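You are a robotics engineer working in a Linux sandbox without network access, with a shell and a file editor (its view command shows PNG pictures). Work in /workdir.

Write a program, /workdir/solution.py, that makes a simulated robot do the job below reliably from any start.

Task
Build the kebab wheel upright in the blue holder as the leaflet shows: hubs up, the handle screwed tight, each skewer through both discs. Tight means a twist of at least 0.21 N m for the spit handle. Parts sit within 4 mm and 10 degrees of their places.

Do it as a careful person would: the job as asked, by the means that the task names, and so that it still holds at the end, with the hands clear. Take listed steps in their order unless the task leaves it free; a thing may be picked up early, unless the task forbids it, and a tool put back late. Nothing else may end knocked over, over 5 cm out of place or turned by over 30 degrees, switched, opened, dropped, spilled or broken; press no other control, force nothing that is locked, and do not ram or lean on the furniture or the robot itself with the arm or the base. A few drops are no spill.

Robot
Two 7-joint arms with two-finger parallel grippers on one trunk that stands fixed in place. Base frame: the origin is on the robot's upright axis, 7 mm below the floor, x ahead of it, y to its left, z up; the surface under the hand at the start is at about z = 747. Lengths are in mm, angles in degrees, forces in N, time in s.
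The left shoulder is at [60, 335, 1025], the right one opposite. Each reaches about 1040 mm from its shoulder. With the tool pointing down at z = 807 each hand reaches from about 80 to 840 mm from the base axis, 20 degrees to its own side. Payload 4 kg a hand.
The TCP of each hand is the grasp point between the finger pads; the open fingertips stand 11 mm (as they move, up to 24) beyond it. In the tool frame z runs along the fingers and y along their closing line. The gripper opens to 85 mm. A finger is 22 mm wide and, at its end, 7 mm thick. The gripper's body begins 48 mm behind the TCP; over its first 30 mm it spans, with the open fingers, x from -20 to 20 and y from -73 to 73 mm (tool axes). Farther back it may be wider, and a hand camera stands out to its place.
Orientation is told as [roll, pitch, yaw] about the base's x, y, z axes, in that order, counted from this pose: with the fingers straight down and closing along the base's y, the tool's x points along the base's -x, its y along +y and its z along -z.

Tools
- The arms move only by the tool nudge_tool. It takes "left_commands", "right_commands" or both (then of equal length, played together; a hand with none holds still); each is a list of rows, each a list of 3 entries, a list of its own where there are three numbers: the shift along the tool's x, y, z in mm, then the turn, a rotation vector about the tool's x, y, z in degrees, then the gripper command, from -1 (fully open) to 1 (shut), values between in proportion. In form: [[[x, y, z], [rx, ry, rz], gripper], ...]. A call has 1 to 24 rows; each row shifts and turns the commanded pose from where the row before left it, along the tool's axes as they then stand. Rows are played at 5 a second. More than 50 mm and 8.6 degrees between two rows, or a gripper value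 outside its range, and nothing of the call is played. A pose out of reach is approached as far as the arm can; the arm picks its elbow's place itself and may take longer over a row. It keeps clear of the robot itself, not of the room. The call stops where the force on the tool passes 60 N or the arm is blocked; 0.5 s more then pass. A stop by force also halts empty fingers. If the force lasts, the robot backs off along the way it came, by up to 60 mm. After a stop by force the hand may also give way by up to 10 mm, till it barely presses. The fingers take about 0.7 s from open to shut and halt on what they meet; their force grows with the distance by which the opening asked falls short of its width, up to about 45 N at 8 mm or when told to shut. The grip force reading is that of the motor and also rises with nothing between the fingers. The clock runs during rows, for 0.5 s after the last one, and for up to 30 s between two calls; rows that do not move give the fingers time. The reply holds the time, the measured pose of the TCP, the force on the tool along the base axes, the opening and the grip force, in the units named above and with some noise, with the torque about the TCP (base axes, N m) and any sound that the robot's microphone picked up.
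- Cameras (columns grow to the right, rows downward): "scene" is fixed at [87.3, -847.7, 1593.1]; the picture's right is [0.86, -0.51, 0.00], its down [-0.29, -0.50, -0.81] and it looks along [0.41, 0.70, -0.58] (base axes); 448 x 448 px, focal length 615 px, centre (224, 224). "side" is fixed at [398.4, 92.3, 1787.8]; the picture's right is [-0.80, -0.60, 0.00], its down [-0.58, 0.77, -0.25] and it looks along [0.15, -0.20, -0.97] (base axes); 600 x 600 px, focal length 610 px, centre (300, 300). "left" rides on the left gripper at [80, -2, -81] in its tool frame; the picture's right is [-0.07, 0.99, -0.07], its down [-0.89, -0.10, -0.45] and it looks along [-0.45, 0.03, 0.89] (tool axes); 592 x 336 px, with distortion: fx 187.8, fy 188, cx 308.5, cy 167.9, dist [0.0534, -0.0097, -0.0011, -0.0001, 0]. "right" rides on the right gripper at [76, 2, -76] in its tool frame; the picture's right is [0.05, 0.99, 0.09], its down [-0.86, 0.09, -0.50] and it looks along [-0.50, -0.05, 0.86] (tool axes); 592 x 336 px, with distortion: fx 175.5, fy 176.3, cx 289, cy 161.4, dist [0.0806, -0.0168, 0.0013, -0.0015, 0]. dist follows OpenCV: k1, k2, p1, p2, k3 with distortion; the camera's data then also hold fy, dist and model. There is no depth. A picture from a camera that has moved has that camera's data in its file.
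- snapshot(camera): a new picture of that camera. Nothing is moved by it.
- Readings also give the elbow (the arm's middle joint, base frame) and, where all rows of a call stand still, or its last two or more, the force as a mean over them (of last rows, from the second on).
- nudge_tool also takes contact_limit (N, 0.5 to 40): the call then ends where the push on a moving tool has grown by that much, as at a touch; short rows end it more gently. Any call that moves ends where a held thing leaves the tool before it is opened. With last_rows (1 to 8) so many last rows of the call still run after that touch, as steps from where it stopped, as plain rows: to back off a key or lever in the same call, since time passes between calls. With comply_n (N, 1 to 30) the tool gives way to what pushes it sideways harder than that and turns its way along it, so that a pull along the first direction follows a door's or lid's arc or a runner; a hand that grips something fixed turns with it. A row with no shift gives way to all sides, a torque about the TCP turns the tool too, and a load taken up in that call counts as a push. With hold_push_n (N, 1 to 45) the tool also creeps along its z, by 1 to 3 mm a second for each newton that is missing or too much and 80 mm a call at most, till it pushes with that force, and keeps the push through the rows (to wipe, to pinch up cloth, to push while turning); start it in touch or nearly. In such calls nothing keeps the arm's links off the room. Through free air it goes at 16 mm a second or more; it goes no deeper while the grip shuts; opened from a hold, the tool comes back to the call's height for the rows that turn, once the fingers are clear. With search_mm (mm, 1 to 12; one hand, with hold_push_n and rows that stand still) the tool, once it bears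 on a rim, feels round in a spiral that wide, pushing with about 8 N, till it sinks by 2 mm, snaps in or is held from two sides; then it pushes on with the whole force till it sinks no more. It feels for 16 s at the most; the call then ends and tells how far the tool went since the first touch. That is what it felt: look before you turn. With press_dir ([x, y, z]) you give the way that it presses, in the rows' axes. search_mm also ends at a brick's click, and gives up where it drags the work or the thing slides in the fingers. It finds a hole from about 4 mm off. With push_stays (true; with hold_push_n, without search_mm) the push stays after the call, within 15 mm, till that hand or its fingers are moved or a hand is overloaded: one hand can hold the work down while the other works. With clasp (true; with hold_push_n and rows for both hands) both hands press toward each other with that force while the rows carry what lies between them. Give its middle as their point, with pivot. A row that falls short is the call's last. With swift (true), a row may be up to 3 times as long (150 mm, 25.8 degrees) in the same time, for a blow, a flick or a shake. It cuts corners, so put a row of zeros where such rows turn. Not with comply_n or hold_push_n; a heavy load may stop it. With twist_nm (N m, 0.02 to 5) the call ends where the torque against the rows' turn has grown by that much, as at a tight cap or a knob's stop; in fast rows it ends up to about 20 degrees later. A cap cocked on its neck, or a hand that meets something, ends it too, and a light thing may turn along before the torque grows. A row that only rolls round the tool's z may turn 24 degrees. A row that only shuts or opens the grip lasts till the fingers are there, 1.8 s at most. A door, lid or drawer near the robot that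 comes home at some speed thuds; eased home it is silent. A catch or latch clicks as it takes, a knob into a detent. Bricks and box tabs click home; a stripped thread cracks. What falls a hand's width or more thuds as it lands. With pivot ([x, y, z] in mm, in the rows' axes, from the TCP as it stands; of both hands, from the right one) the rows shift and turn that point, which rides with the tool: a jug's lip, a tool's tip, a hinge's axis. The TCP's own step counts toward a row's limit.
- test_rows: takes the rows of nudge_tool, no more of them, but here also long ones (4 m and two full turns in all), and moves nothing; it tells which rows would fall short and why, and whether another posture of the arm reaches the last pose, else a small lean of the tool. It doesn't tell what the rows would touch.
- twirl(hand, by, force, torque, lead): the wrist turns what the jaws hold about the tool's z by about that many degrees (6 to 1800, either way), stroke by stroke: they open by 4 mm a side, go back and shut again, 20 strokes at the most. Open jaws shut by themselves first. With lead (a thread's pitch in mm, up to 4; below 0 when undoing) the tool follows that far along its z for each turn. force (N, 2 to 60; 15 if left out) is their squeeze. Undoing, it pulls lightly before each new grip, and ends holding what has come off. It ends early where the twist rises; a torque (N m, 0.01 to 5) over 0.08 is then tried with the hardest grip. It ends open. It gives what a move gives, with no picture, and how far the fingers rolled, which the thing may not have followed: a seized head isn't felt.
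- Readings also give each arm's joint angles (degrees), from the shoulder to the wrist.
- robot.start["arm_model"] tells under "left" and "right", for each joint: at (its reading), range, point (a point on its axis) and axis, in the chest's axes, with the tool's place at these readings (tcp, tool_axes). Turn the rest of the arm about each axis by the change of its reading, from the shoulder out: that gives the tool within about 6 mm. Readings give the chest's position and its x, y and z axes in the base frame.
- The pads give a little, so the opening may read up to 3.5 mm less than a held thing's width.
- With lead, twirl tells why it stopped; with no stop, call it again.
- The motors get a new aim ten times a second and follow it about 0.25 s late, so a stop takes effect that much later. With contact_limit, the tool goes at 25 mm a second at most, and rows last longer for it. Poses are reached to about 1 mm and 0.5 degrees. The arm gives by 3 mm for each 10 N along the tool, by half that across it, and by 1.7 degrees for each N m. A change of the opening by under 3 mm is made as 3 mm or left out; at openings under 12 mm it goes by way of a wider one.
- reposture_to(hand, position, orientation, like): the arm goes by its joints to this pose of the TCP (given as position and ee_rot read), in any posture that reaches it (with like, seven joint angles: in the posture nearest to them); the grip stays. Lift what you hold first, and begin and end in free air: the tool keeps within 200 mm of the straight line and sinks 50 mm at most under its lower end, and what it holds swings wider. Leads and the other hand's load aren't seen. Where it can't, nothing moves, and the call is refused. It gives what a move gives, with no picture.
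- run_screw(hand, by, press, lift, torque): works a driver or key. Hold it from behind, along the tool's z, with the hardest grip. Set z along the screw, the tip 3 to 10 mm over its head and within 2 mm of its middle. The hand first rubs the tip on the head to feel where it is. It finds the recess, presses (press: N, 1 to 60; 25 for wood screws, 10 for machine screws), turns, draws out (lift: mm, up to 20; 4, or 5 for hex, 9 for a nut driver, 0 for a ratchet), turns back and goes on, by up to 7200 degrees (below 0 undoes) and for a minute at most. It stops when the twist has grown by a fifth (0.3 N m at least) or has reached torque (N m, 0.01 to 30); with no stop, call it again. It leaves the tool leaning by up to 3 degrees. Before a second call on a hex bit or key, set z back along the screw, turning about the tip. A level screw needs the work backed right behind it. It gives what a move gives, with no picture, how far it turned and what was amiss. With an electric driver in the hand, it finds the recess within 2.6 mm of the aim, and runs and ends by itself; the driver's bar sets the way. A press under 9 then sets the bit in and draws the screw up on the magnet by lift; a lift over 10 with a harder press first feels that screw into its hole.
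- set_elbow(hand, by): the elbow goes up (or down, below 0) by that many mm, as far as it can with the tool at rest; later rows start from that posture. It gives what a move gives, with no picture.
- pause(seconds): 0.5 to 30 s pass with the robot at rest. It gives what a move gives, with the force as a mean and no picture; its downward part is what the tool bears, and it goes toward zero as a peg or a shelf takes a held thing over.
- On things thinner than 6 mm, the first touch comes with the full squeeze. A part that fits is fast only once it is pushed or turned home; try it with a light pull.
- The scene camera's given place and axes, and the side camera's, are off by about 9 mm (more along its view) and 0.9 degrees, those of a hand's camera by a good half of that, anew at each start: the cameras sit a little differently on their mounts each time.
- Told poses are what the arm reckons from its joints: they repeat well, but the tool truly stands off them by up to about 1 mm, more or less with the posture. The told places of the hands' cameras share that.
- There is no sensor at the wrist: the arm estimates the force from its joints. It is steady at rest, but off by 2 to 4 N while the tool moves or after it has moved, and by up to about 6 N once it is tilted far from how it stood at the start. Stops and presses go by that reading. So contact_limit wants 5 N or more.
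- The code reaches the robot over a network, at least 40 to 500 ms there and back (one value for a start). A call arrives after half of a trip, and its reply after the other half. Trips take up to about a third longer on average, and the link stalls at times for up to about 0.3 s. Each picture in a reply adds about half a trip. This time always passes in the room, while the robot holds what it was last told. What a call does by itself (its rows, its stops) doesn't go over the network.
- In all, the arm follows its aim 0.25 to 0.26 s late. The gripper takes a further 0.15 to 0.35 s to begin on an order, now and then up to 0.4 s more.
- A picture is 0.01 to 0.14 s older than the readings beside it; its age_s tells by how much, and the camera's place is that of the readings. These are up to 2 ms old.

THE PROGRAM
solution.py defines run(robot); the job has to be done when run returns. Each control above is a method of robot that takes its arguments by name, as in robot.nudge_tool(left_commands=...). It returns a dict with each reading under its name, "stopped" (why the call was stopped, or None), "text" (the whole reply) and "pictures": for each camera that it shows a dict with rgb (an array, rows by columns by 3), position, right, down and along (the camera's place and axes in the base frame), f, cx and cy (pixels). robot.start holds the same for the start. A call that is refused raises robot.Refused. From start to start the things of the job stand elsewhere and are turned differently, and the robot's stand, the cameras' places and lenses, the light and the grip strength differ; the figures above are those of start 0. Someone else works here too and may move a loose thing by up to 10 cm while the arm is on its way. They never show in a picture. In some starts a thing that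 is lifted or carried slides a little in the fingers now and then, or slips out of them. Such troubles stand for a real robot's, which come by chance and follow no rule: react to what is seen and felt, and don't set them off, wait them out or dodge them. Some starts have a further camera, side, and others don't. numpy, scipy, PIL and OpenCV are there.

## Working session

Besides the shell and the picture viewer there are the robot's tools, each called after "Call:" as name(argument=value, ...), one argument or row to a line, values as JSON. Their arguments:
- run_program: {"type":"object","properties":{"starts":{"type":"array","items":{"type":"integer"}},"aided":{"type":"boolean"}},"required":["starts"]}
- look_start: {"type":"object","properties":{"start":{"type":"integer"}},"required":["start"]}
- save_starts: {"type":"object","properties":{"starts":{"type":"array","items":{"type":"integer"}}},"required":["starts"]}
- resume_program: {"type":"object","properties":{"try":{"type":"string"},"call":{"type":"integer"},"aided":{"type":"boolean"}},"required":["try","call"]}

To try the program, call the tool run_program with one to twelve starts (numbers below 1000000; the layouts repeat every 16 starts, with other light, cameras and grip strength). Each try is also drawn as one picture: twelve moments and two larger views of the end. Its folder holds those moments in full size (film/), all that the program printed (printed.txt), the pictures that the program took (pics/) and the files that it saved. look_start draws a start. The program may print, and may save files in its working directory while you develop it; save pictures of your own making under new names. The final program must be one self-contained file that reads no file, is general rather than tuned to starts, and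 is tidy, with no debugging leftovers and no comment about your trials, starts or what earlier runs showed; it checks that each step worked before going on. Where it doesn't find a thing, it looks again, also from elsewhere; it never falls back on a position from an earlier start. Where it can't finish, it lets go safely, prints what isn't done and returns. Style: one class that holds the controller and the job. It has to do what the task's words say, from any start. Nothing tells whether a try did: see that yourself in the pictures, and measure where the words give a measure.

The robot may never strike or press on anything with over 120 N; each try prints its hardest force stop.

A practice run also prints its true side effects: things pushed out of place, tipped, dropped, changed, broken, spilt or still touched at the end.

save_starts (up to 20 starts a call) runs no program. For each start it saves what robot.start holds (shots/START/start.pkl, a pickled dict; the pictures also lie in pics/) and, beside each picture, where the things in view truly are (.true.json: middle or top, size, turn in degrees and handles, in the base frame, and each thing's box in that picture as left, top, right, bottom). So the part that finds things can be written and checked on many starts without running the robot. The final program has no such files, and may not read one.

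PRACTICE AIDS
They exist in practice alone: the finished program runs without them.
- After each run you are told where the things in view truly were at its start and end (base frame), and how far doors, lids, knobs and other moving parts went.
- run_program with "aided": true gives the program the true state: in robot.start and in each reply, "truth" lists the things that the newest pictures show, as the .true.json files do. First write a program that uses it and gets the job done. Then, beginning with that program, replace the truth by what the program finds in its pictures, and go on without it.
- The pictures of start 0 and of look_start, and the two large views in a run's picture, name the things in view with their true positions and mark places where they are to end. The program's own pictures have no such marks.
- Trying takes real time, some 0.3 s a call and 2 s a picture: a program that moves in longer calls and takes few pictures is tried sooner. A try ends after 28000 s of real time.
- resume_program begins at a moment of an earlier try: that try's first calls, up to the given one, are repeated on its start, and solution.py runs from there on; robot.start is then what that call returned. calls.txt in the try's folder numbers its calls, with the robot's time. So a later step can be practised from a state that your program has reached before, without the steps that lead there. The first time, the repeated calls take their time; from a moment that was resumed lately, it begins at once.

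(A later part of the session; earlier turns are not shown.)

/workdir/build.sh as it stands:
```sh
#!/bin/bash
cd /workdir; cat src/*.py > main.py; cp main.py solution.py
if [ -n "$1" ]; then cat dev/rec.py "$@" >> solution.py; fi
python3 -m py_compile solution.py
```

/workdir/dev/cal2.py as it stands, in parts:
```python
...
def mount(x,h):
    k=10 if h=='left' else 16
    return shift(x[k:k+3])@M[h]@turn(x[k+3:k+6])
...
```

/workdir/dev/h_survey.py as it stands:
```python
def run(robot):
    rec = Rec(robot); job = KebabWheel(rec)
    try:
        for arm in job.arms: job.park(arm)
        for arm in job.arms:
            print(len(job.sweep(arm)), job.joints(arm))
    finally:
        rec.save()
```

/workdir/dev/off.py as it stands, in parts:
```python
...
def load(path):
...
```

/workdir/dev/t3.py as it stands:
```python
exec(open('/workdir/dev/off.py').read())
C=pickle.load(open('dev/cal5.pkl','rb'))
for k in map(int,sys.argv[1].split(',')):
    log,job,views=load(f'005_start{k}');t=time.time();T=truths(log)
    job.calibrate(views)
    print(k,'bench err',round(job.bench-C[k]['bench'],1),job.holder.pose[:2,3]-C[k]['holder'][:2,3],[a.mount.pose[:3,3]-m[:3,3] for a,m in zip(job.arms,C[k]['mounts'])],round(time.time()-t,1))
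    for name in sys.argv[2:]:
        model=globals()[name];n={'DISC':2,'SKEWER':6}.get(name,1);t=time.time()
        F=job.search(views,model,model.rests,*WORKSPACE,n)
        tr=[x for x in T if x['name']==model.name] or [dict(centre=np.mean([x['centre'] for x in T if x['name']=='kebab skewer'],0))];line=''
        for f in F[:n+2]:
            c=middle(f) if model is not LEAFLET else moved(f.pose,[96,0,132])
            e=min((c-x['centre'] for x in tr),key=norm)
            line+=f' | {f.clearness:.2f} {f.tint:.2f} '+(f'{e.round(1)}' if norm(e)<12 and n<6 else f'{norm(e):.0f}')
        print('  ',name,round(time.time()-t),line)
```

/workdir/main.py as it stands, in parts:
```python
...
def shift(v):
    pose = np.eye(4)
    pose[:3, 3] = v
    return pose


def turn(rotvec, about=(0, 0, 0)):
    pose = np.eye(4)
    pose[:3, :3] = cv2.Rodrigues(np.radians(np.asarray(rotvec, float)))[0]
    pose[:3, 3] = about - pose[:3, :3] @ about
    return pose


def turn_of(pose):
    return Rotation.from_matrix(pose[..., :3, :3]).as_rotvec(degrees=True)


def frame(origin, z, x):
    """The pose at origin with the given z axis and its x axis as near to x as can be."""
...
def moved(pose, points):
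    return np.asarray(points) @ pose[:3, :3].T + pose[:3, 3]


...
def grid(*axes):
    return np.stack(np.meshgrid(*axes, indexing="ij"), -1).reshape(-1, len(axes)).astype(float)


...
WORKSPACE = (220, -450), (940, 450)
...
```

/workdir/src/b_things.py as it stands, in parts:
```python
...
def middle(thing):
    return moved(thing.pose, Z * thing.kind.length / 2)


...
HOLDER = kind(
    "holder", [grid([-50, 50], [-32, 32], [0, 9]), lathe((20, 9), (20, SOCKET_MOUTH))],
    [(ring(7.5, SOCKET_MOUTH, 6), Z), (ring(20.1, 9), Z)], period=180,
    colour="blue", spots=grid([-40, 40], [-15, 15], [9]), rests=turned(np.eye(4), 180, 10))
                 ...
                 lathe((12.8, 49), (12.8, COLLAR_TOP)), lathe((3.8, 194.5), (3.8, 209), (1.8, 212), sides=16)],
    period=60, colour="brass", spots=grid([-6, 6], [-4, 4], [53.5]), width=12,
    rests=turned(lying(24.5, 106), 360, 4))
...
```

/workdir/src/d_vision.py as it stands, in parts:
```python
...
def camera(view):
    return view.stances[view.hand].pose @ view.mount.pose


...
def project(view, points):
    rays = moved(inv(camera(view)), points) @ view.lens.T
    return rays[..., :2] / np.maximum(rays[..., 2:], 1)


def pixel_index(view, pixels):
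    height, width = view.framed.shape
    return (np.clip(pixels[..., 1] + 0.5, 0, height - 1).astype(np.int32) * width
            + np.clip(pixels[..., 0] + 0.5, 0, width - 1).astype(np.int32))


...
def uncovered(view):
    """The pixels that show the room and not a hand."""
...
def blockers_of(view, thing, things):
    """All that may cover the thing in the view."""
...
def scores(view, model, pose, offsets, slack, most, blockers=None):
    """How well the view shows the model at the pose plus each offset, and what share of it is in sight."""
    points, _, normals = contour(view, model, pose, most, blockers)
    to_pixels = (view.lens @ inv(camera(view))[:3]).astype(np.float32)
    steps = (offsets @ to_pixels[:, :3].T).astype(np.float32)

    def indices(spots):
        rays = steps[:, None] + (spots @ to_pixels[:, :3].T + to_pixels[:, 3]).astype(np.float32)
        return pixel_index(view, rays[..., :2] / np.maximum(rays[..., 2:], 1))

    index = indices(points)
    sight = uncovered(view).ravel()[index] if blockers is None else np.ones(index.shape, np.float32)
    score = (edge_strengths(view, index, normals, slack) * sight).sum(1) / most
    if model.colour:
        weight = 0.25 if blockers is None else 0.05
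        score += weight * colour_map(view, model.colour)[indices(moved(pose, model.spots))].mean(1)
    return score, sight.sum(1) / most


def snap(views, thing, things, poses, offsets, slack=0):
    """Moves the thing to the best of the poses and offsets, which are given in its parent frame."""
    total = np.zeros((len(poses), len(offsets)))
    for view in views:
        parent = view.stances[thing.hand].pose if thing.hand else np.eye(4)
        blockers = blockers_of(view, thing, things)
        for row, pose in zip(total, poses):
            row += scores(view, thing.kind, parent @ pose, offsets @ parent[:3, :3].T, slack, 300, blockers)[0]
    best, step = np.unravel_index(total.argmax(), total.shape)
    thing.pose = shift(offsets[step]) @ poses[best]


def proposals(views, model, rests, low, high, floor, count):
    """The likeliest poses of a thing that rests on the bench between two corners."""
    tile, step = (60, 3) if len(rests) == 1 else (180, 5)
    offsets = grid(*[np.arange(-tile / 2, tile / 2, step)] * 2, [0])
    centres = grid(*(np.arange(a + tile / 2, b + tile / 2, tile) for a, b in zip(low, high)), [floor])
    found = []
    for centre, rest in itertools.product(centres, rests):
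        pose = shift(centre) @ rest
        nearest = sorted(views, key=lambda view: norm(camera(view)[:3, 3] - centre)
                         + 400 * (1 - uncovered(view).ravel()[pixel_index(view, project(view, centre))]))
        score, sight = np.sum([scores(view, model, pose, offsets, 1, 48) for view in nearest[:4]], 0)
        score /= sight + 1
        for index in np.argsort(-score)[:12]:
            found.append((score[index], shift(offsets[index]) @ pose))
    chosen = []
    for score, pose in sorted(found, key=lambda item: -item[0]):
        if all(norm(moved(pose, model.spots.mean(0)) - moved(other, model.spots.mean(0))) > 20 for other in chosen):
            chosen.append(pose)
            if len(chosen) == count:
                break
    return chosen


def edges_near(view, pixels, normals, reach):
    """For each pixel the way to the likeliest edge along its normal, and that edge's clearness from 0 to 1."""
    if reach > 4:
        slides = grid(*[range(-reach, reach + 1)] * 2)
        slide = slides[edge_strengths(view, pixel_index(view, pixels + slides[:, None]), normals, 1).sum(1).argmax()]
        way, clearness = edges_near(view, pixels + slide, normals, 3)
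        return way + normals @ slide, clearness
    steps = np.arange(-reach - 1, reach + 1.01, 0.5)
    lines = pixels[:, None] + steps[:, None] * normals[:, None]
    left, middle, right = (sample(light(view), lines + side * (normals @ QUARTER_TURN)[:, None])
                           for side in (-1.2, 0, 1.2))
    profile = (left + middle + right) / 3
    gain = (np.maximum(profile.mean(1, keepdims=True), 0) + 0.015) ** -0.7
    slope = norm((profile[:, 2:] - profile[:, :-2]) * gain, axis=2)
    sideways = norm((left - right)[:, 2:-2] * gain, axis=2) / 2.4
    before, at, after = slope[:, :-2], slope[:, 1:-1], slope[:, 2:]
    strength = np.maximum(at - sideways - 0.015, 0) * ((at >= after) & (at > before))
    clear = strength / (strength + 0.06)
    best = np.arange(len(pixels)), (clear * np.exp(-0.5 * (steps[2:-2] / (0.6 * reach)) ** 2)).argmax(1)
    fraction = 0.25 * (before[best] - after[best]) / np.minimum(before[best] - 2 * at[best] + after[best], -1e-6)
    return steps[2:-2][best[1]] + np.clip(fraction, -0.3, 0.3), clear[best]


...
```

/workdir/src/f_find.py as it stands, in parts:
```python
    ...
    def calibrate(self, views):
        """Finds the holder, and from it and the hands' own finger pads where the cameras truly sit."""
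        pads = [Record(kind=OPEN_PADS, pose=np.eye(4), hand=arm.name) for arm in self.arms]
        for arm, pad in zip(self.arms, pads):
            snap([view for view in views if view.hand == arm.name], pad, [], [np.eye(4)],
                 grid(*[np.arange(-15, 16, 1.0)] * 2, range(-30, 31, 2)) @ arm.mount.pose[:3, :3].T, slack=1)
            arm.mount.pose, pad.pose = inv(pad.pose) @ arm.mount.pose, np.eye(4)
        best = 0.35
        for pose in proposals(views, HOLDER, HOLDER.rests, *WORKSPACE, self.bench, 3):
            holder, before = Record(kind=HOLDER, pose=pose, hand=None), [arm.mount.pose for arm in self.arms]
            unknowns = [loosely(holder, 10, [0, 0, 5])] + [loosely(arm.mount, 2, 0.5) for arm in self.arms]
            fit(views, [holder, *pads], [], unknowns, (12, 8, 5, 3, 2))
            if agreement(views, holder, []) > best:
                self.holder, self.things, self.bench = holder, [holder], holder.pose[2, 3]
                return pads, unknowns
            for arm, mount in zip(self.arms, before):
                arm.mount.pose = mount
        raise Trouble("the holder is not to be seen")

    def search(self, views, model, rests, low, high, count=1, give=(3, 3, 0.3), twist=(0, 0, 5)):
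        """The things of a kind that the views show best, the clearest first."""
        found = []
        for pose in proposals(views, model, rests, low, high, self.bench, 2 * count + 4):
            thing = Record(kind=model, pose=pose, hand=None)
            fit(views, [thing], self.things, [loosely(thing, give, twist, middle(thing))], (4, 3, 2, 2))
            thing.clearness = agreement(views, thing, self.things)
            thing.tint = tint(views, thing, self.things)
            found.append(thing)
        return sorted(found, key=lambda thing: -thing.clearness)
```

View /workdir/view/a.png

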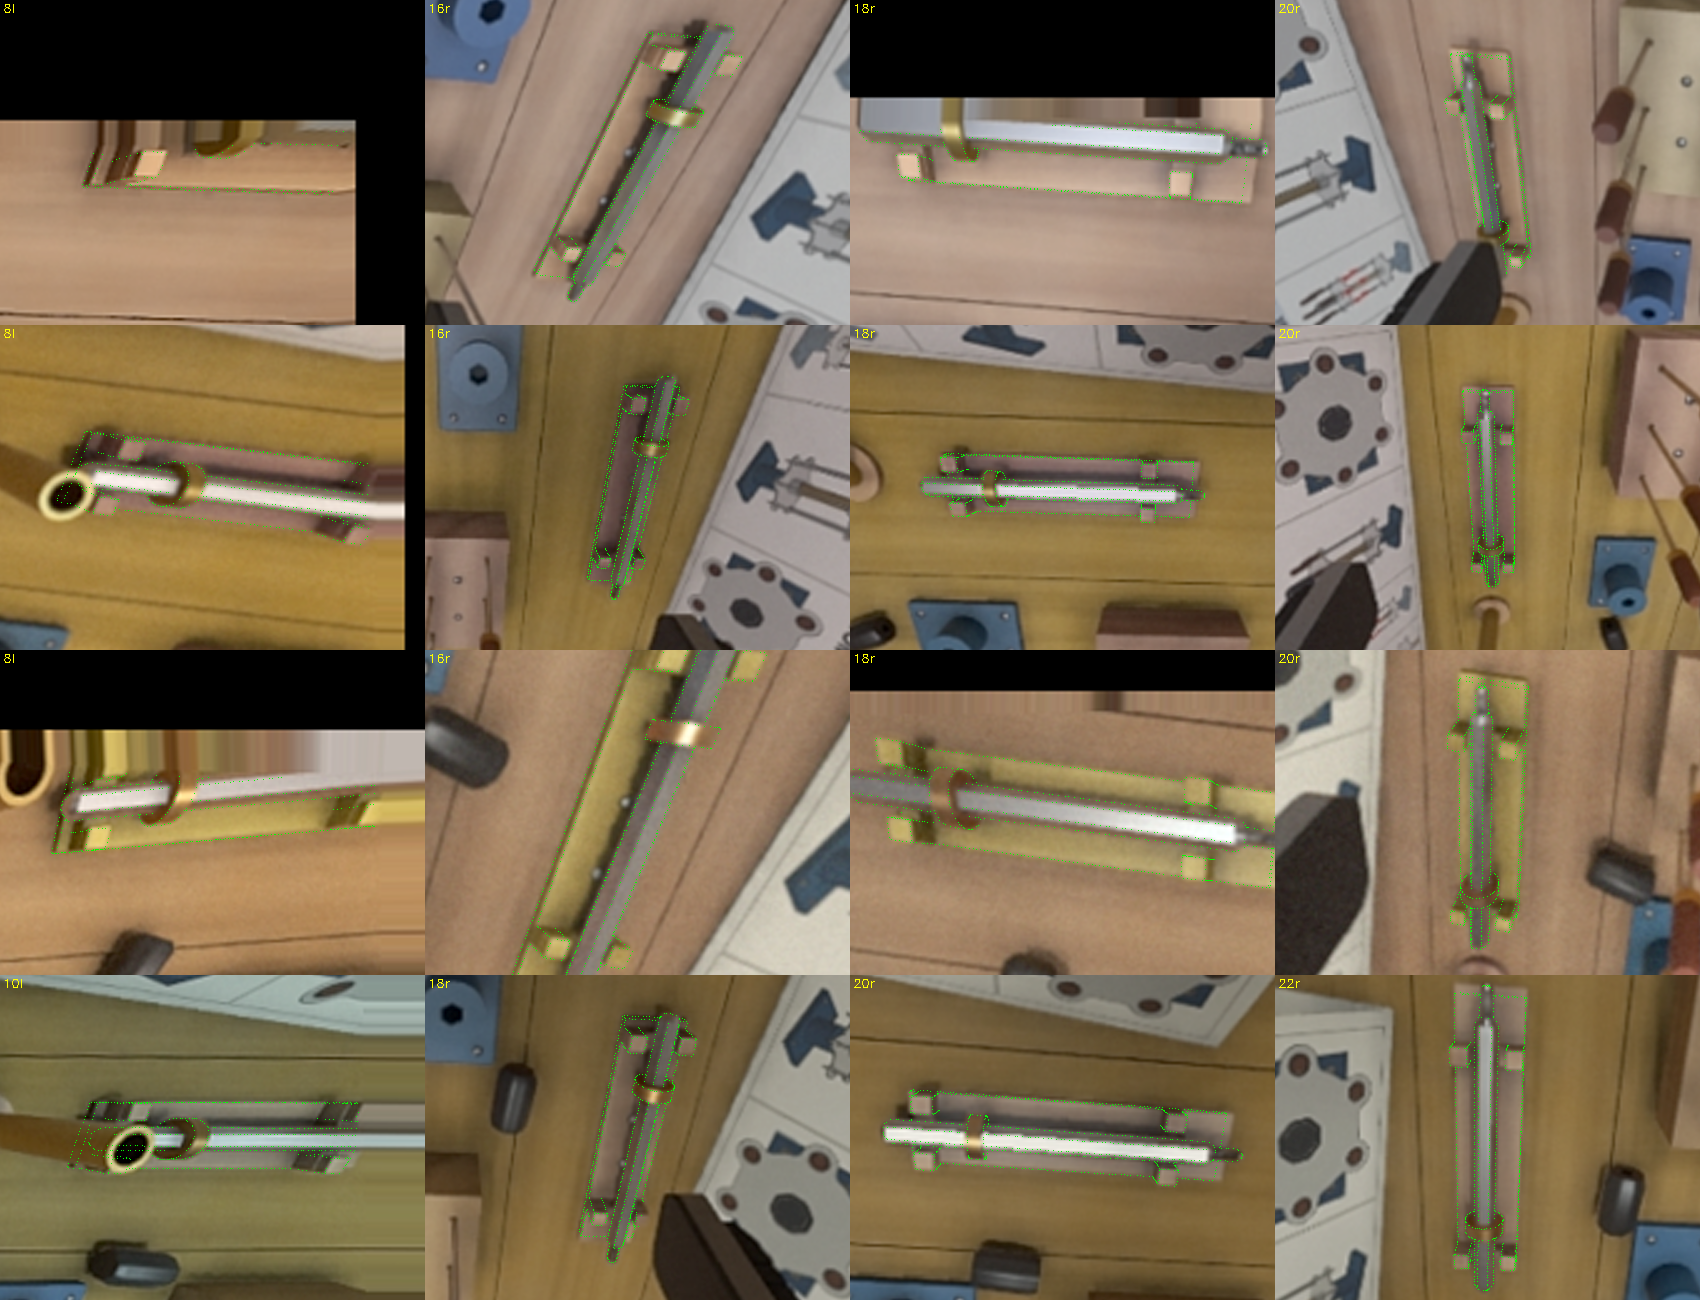

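```bash
cd /workdir && python3 - <<'E'
s=open('src/b_things.py').read()
s=s.replace('colour="brass", spots=grid([-6, 6], [-4, 4], [53.5]), width=12','colour="steel", spots=grid([0], [0], [20, 80, 100, 120, 140, 160, 180]), width=12')
open('src/b_things.py','w').write(s)
s=open('src/d_vision.py').read()
a=s.index('def snap');b=s.index('def edges_near')
s=s[:a]+'''def snap(views, thing, things, poses, offsets, slack=0):
    """Moves the thing to the best of the poses and offsets, which are given in its parent frame."""
    total, sight = np.zeros((2, len(poses), len(offsets)))
    for view in views:
        parent = view.stances[thing.hand].pose if thing.hand else np.eye(4)
        blockers = None if things is None else blockers_of(view, thing, things)
        for index, pose in enumerate(poses):
            score, share = scores(view, thing.kind, parent @ pose, offsets @ parent[:3, :3].T, slack, 240, blockers)
            total[index] += score
            sight[index] += share
    best, step = np.unravel_index(total.argmax(), total.shape)
    thing.pose = shift(offsets[step]) @ poses[best]
    return total[best, step] / (sight[best, step] + 1)


def proposals(views, model, rests, low, high, floor, count):
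    """The likeliest things of a kind that rest on the bench between two corners."""
    tile, step = (60, 3) if len(rests) == 1 else (180, 5)
    offsets = grid(*[np.arange(-tile / 2, tile / 2, step)] * 2, [0])
    found, things = [], []
    for centre in grid(*(np.arange(a + tile / 2, b + tile / 2, tile) for a, b in zip(low, high)), [floor]):
        nearest = sorted(views, key=lambda view: norm(camera(view)[:3, 3] - centre)
                         + 400 * (1 - uncovered(view).ravel()[pixel_index(view, project(view, centre))]))
        for pose in shift(centre) @ np.array(rests):
            score, sight = np.sum([scores(view, model, pose, offsets, 1, 48) for view in nearest[:4]], 0)
            score /= sight + 1
            found += [(score[index], shift(offsets[index]) @ pose) for index in np.argsort(-score)[:12]]
    marks = np.full((1, 2, 3), np.inf)
    for _, pose in sorted(found, key=lambda item: -item[0]):
        ends = moved(pose, [0 * Z, model.length * Z])
        if len(things) < 8 * count and norm(marks - ends, axis=2).max(1).min() > 20:
            marks = np.vstack([marks, [ends]])
            things.append(Record(kind=model, pose=pose, hand=None))
    for thing in things:
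        yaws = [0] if len(rests) == 1 else np.array([-1, 0, 1]) * norm(turn_of(rests[1] @ inv(rests[0]))) / 3
        thing.score = snap(views, thing, None, [turn(Z * yaw, middle(thing)) @ thing.pose for yaw in yaws],
                           grid(*[np.arange(-12, 12.1, 1.5)] * 2, [0]))
    return sorted(things, key=lambda thing: -thing.score)[:count]


'''+s[b:]
s=s.replace("weight = 0.25 if blockers is None else 0.05","weight = 0.25 if slack else 0.08")
open('src/d_vision.py','w').write(s)
s=open('src/f_find.py').read()
s=s.replace('''        best = 0.35
        for pose in proposals(views, HOLDER, HOLDER.rests, *WORKSPACE, self.bench, 3):
            holder, before = Record(kind=HOLDER, pose=pose, hand=None), [arm.mount.pose for arm in self.arms]
''','''        before = [arm.mount.pose for arm in self.arms]
        for holder in proposals(views, HOLDER, HOLDER.rests, *WORKSPACE, self.bench, 4):
''').replace("> best:","> 0.35:")
s=s.replace('''        for pose in proposals(views, model, rests, low, high, self.bench, 2 * count + 4):
            thing = Record(kind=model, pose=pose, hand=None)
''','''        for thing in proposals(views, model, rests, low, high, self.bench, 2 * count + 4):
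''')
s=s.replace('''        return sorted(found, key=lambda thing: -thing.clearness)
''','''        found.sort(key=lambda thing: -thing.clearness)
        return [thing for index, thing in enumerate(found)
                if all(norm(middle(thing) - middle(better)) > 15 for better in found[:index])]
''')
open('src/f_find.py','w').write(s)
E
./build.sh dev/h_survey.py
(python3 dev/t3.py 0,1,2,3,4,5 LEAFLET DISC ROD SLEEVE HANDLE RACK > /tmp/a.txt &  python3 dev/t3.py 6,7,8,9,10,11 LEAFLET DISC ROD SLEEVE HANDLE RACK > /tmp/b.txt; wait); cat /tmp/a.txt /tmp/b.txt | grep bench | cut -c1-20 | tr '\n' ' '; echo; for n in ROD; do cat /tmp/a.txt /tmp/b.txt | grep $n | cut -c1-110; done;  for n in LEAFLET DISC SLEEVE HANDLE RACK; do cat /tmp/a.txt /tmp/b.txt | grep $n | cut -d'|' -f2 | grep -c '\['; done
```

```text
0 bench err 0.5 [-0. 1 bench err 1.0 [0.  2 bench err 4.2 [-0. 3 bench err 0.6 [-0. 4 bench err 0.9 [0.2 5 bench err 3.0 [-1. 6 bench err -0.1 [0. 7 bench err 0.9 [0.0 8 bench err 1.1 [0.2 9 bench err -0.2 [-0 10 bench err 0.7 [-0 11 bench err -0.1 [- 
   ROD 17  | 0.46 0.82 [ 0.2 -0.3 -0.4] | 0.34 0.75 120 | 0.33 0.74 136
   ROD 16  | 0.41 0.77 [-1.1 -0.4  0.6] | 0.35 0.70 19 | 0.28 0.60 100
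   ROD 15  | 0.44 0.67 [-1.  -0.4  4.1] | 0.34 0.90 102 | 0.34 0.86 82
   ROD 15  | 0.52 0.85 [-0.  -0.6  0.4] | 0.42 0.77 18 | 0.31 0.78 64
   ROD 16  | 0.48 0.90 [ 0.7 -0.9  0.1] | 0.29 0.68 86 | 0.28 0.73 73
   ROD 18  | 0.46 0.84 [-1.6  0.4  2.9] | 0.31 0.91 84 | 0.31 0.94 111
   ROD 16  | 0.52 0.89 [ 0.2 -0.7 -1.2] | 0.41 0.80 19 | 0.29 0.55 230
   ROD 15  | 0.47 0.76 [-0.2  0.3  0.1] | 0.38 0.68 20 | 0.32 0.59 101
   ROD 15  | 0.45 0.60 [-0.   1.   0.4] | 0.37 0.63 19 | 0.30 0.46 118
   ROD 15  | 0.54 0.80 [ 0.4 -0.9 -0.5] | 0.41 0.74 28 | 0.34 0.65 67
   ROD 15  | 0.47 0.75 [-1.2 -0.8  0.3] | 0.32 0.64 75 | 0.32 0.64 49
   ROD 17  | 0.48 0.89 [0.4 0.2 0.4] | 0.39 0.80 19 | 0.33 0.74 65
12
12
12
12
12
```

```bash
cd /workdir && df -h . | tail -1; du -sh runs; ls runs/005_start9/pics | tr '\n' ' '; python3 - <<'E'
import pickle,cv2
l=pickle.load(open('runs/005_start9/log.pkl','rb'))
print([s['n'] for s in l['shots']], (cv2.imread('runs/005_start9/pics/005_left.png')[...,::-1]==l['shots'][0]['pic']['rgb']).all())
print(l['calls'][2][3])
E
```

```text
/dev/vda        252G  1.8G   80G   3% /
253M	runs
000_left.json 000_left.png 000_right.json 000_right.png 000_scene.json 000_scene.png 000_side.json 000_side.png 005_left.json 005_left.png 008_left.json 008_left.png 010_left.json 010_left.png 013_left.json 013_left.png 019_right.json 019_right.png 021_right.json 021_right.png 024_right.json 024_right.png 026_right.json 026_right.png [4, 6, 8, 10, 14, 16, 18, 20] True
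t: 7.6
left_position: [429.6, 250.4, 1021.2]
left_ee_rot: [-0.2, 0.2, 0.2]
left_ft_force: [1.7, 0.1, 0.1]
left_mean force: [1.87, 0.12, -0.02]
left_wrist_torque: [-0.13, 0.23, -0.12]
left_gripper_width: 85.0
left_grip_force: 0.1
left_joint angles: [-1.8, 12.3, -16.7, 97.9, 3.5, 70.4, 164.1]
left_elbow: [147.9, 338.0, 1436.0]
right_position: [400.4, -289.9, 1072.4]
right_ee_rot: [0.1, 0.0, -34.9]
right_ft_force: [-0.2, 0.8, 0.3]
right_mean force: [-0.18, 0.74, 0.27]
right_wrist_torque: [-0.24, -0.09, 0.01]
right_gripper_width: 85.0
right_grip_force: 0.1
right_joint angles: [-35.5, 8.3, -48.0, 95.6, 6.2, 78.8, 131.6]
right_elbow: [101.0, -368.9, 1442.0]
left joints allow a turn about the tool's z of: [10.0, -350.0]
chest position: [0.0, 0.0, 1024.7]
chest axes: [[1.0, 0.0, 0.0], [0.0, 1.0, 0.0], [0.0, 0.0, 1.0]]
```

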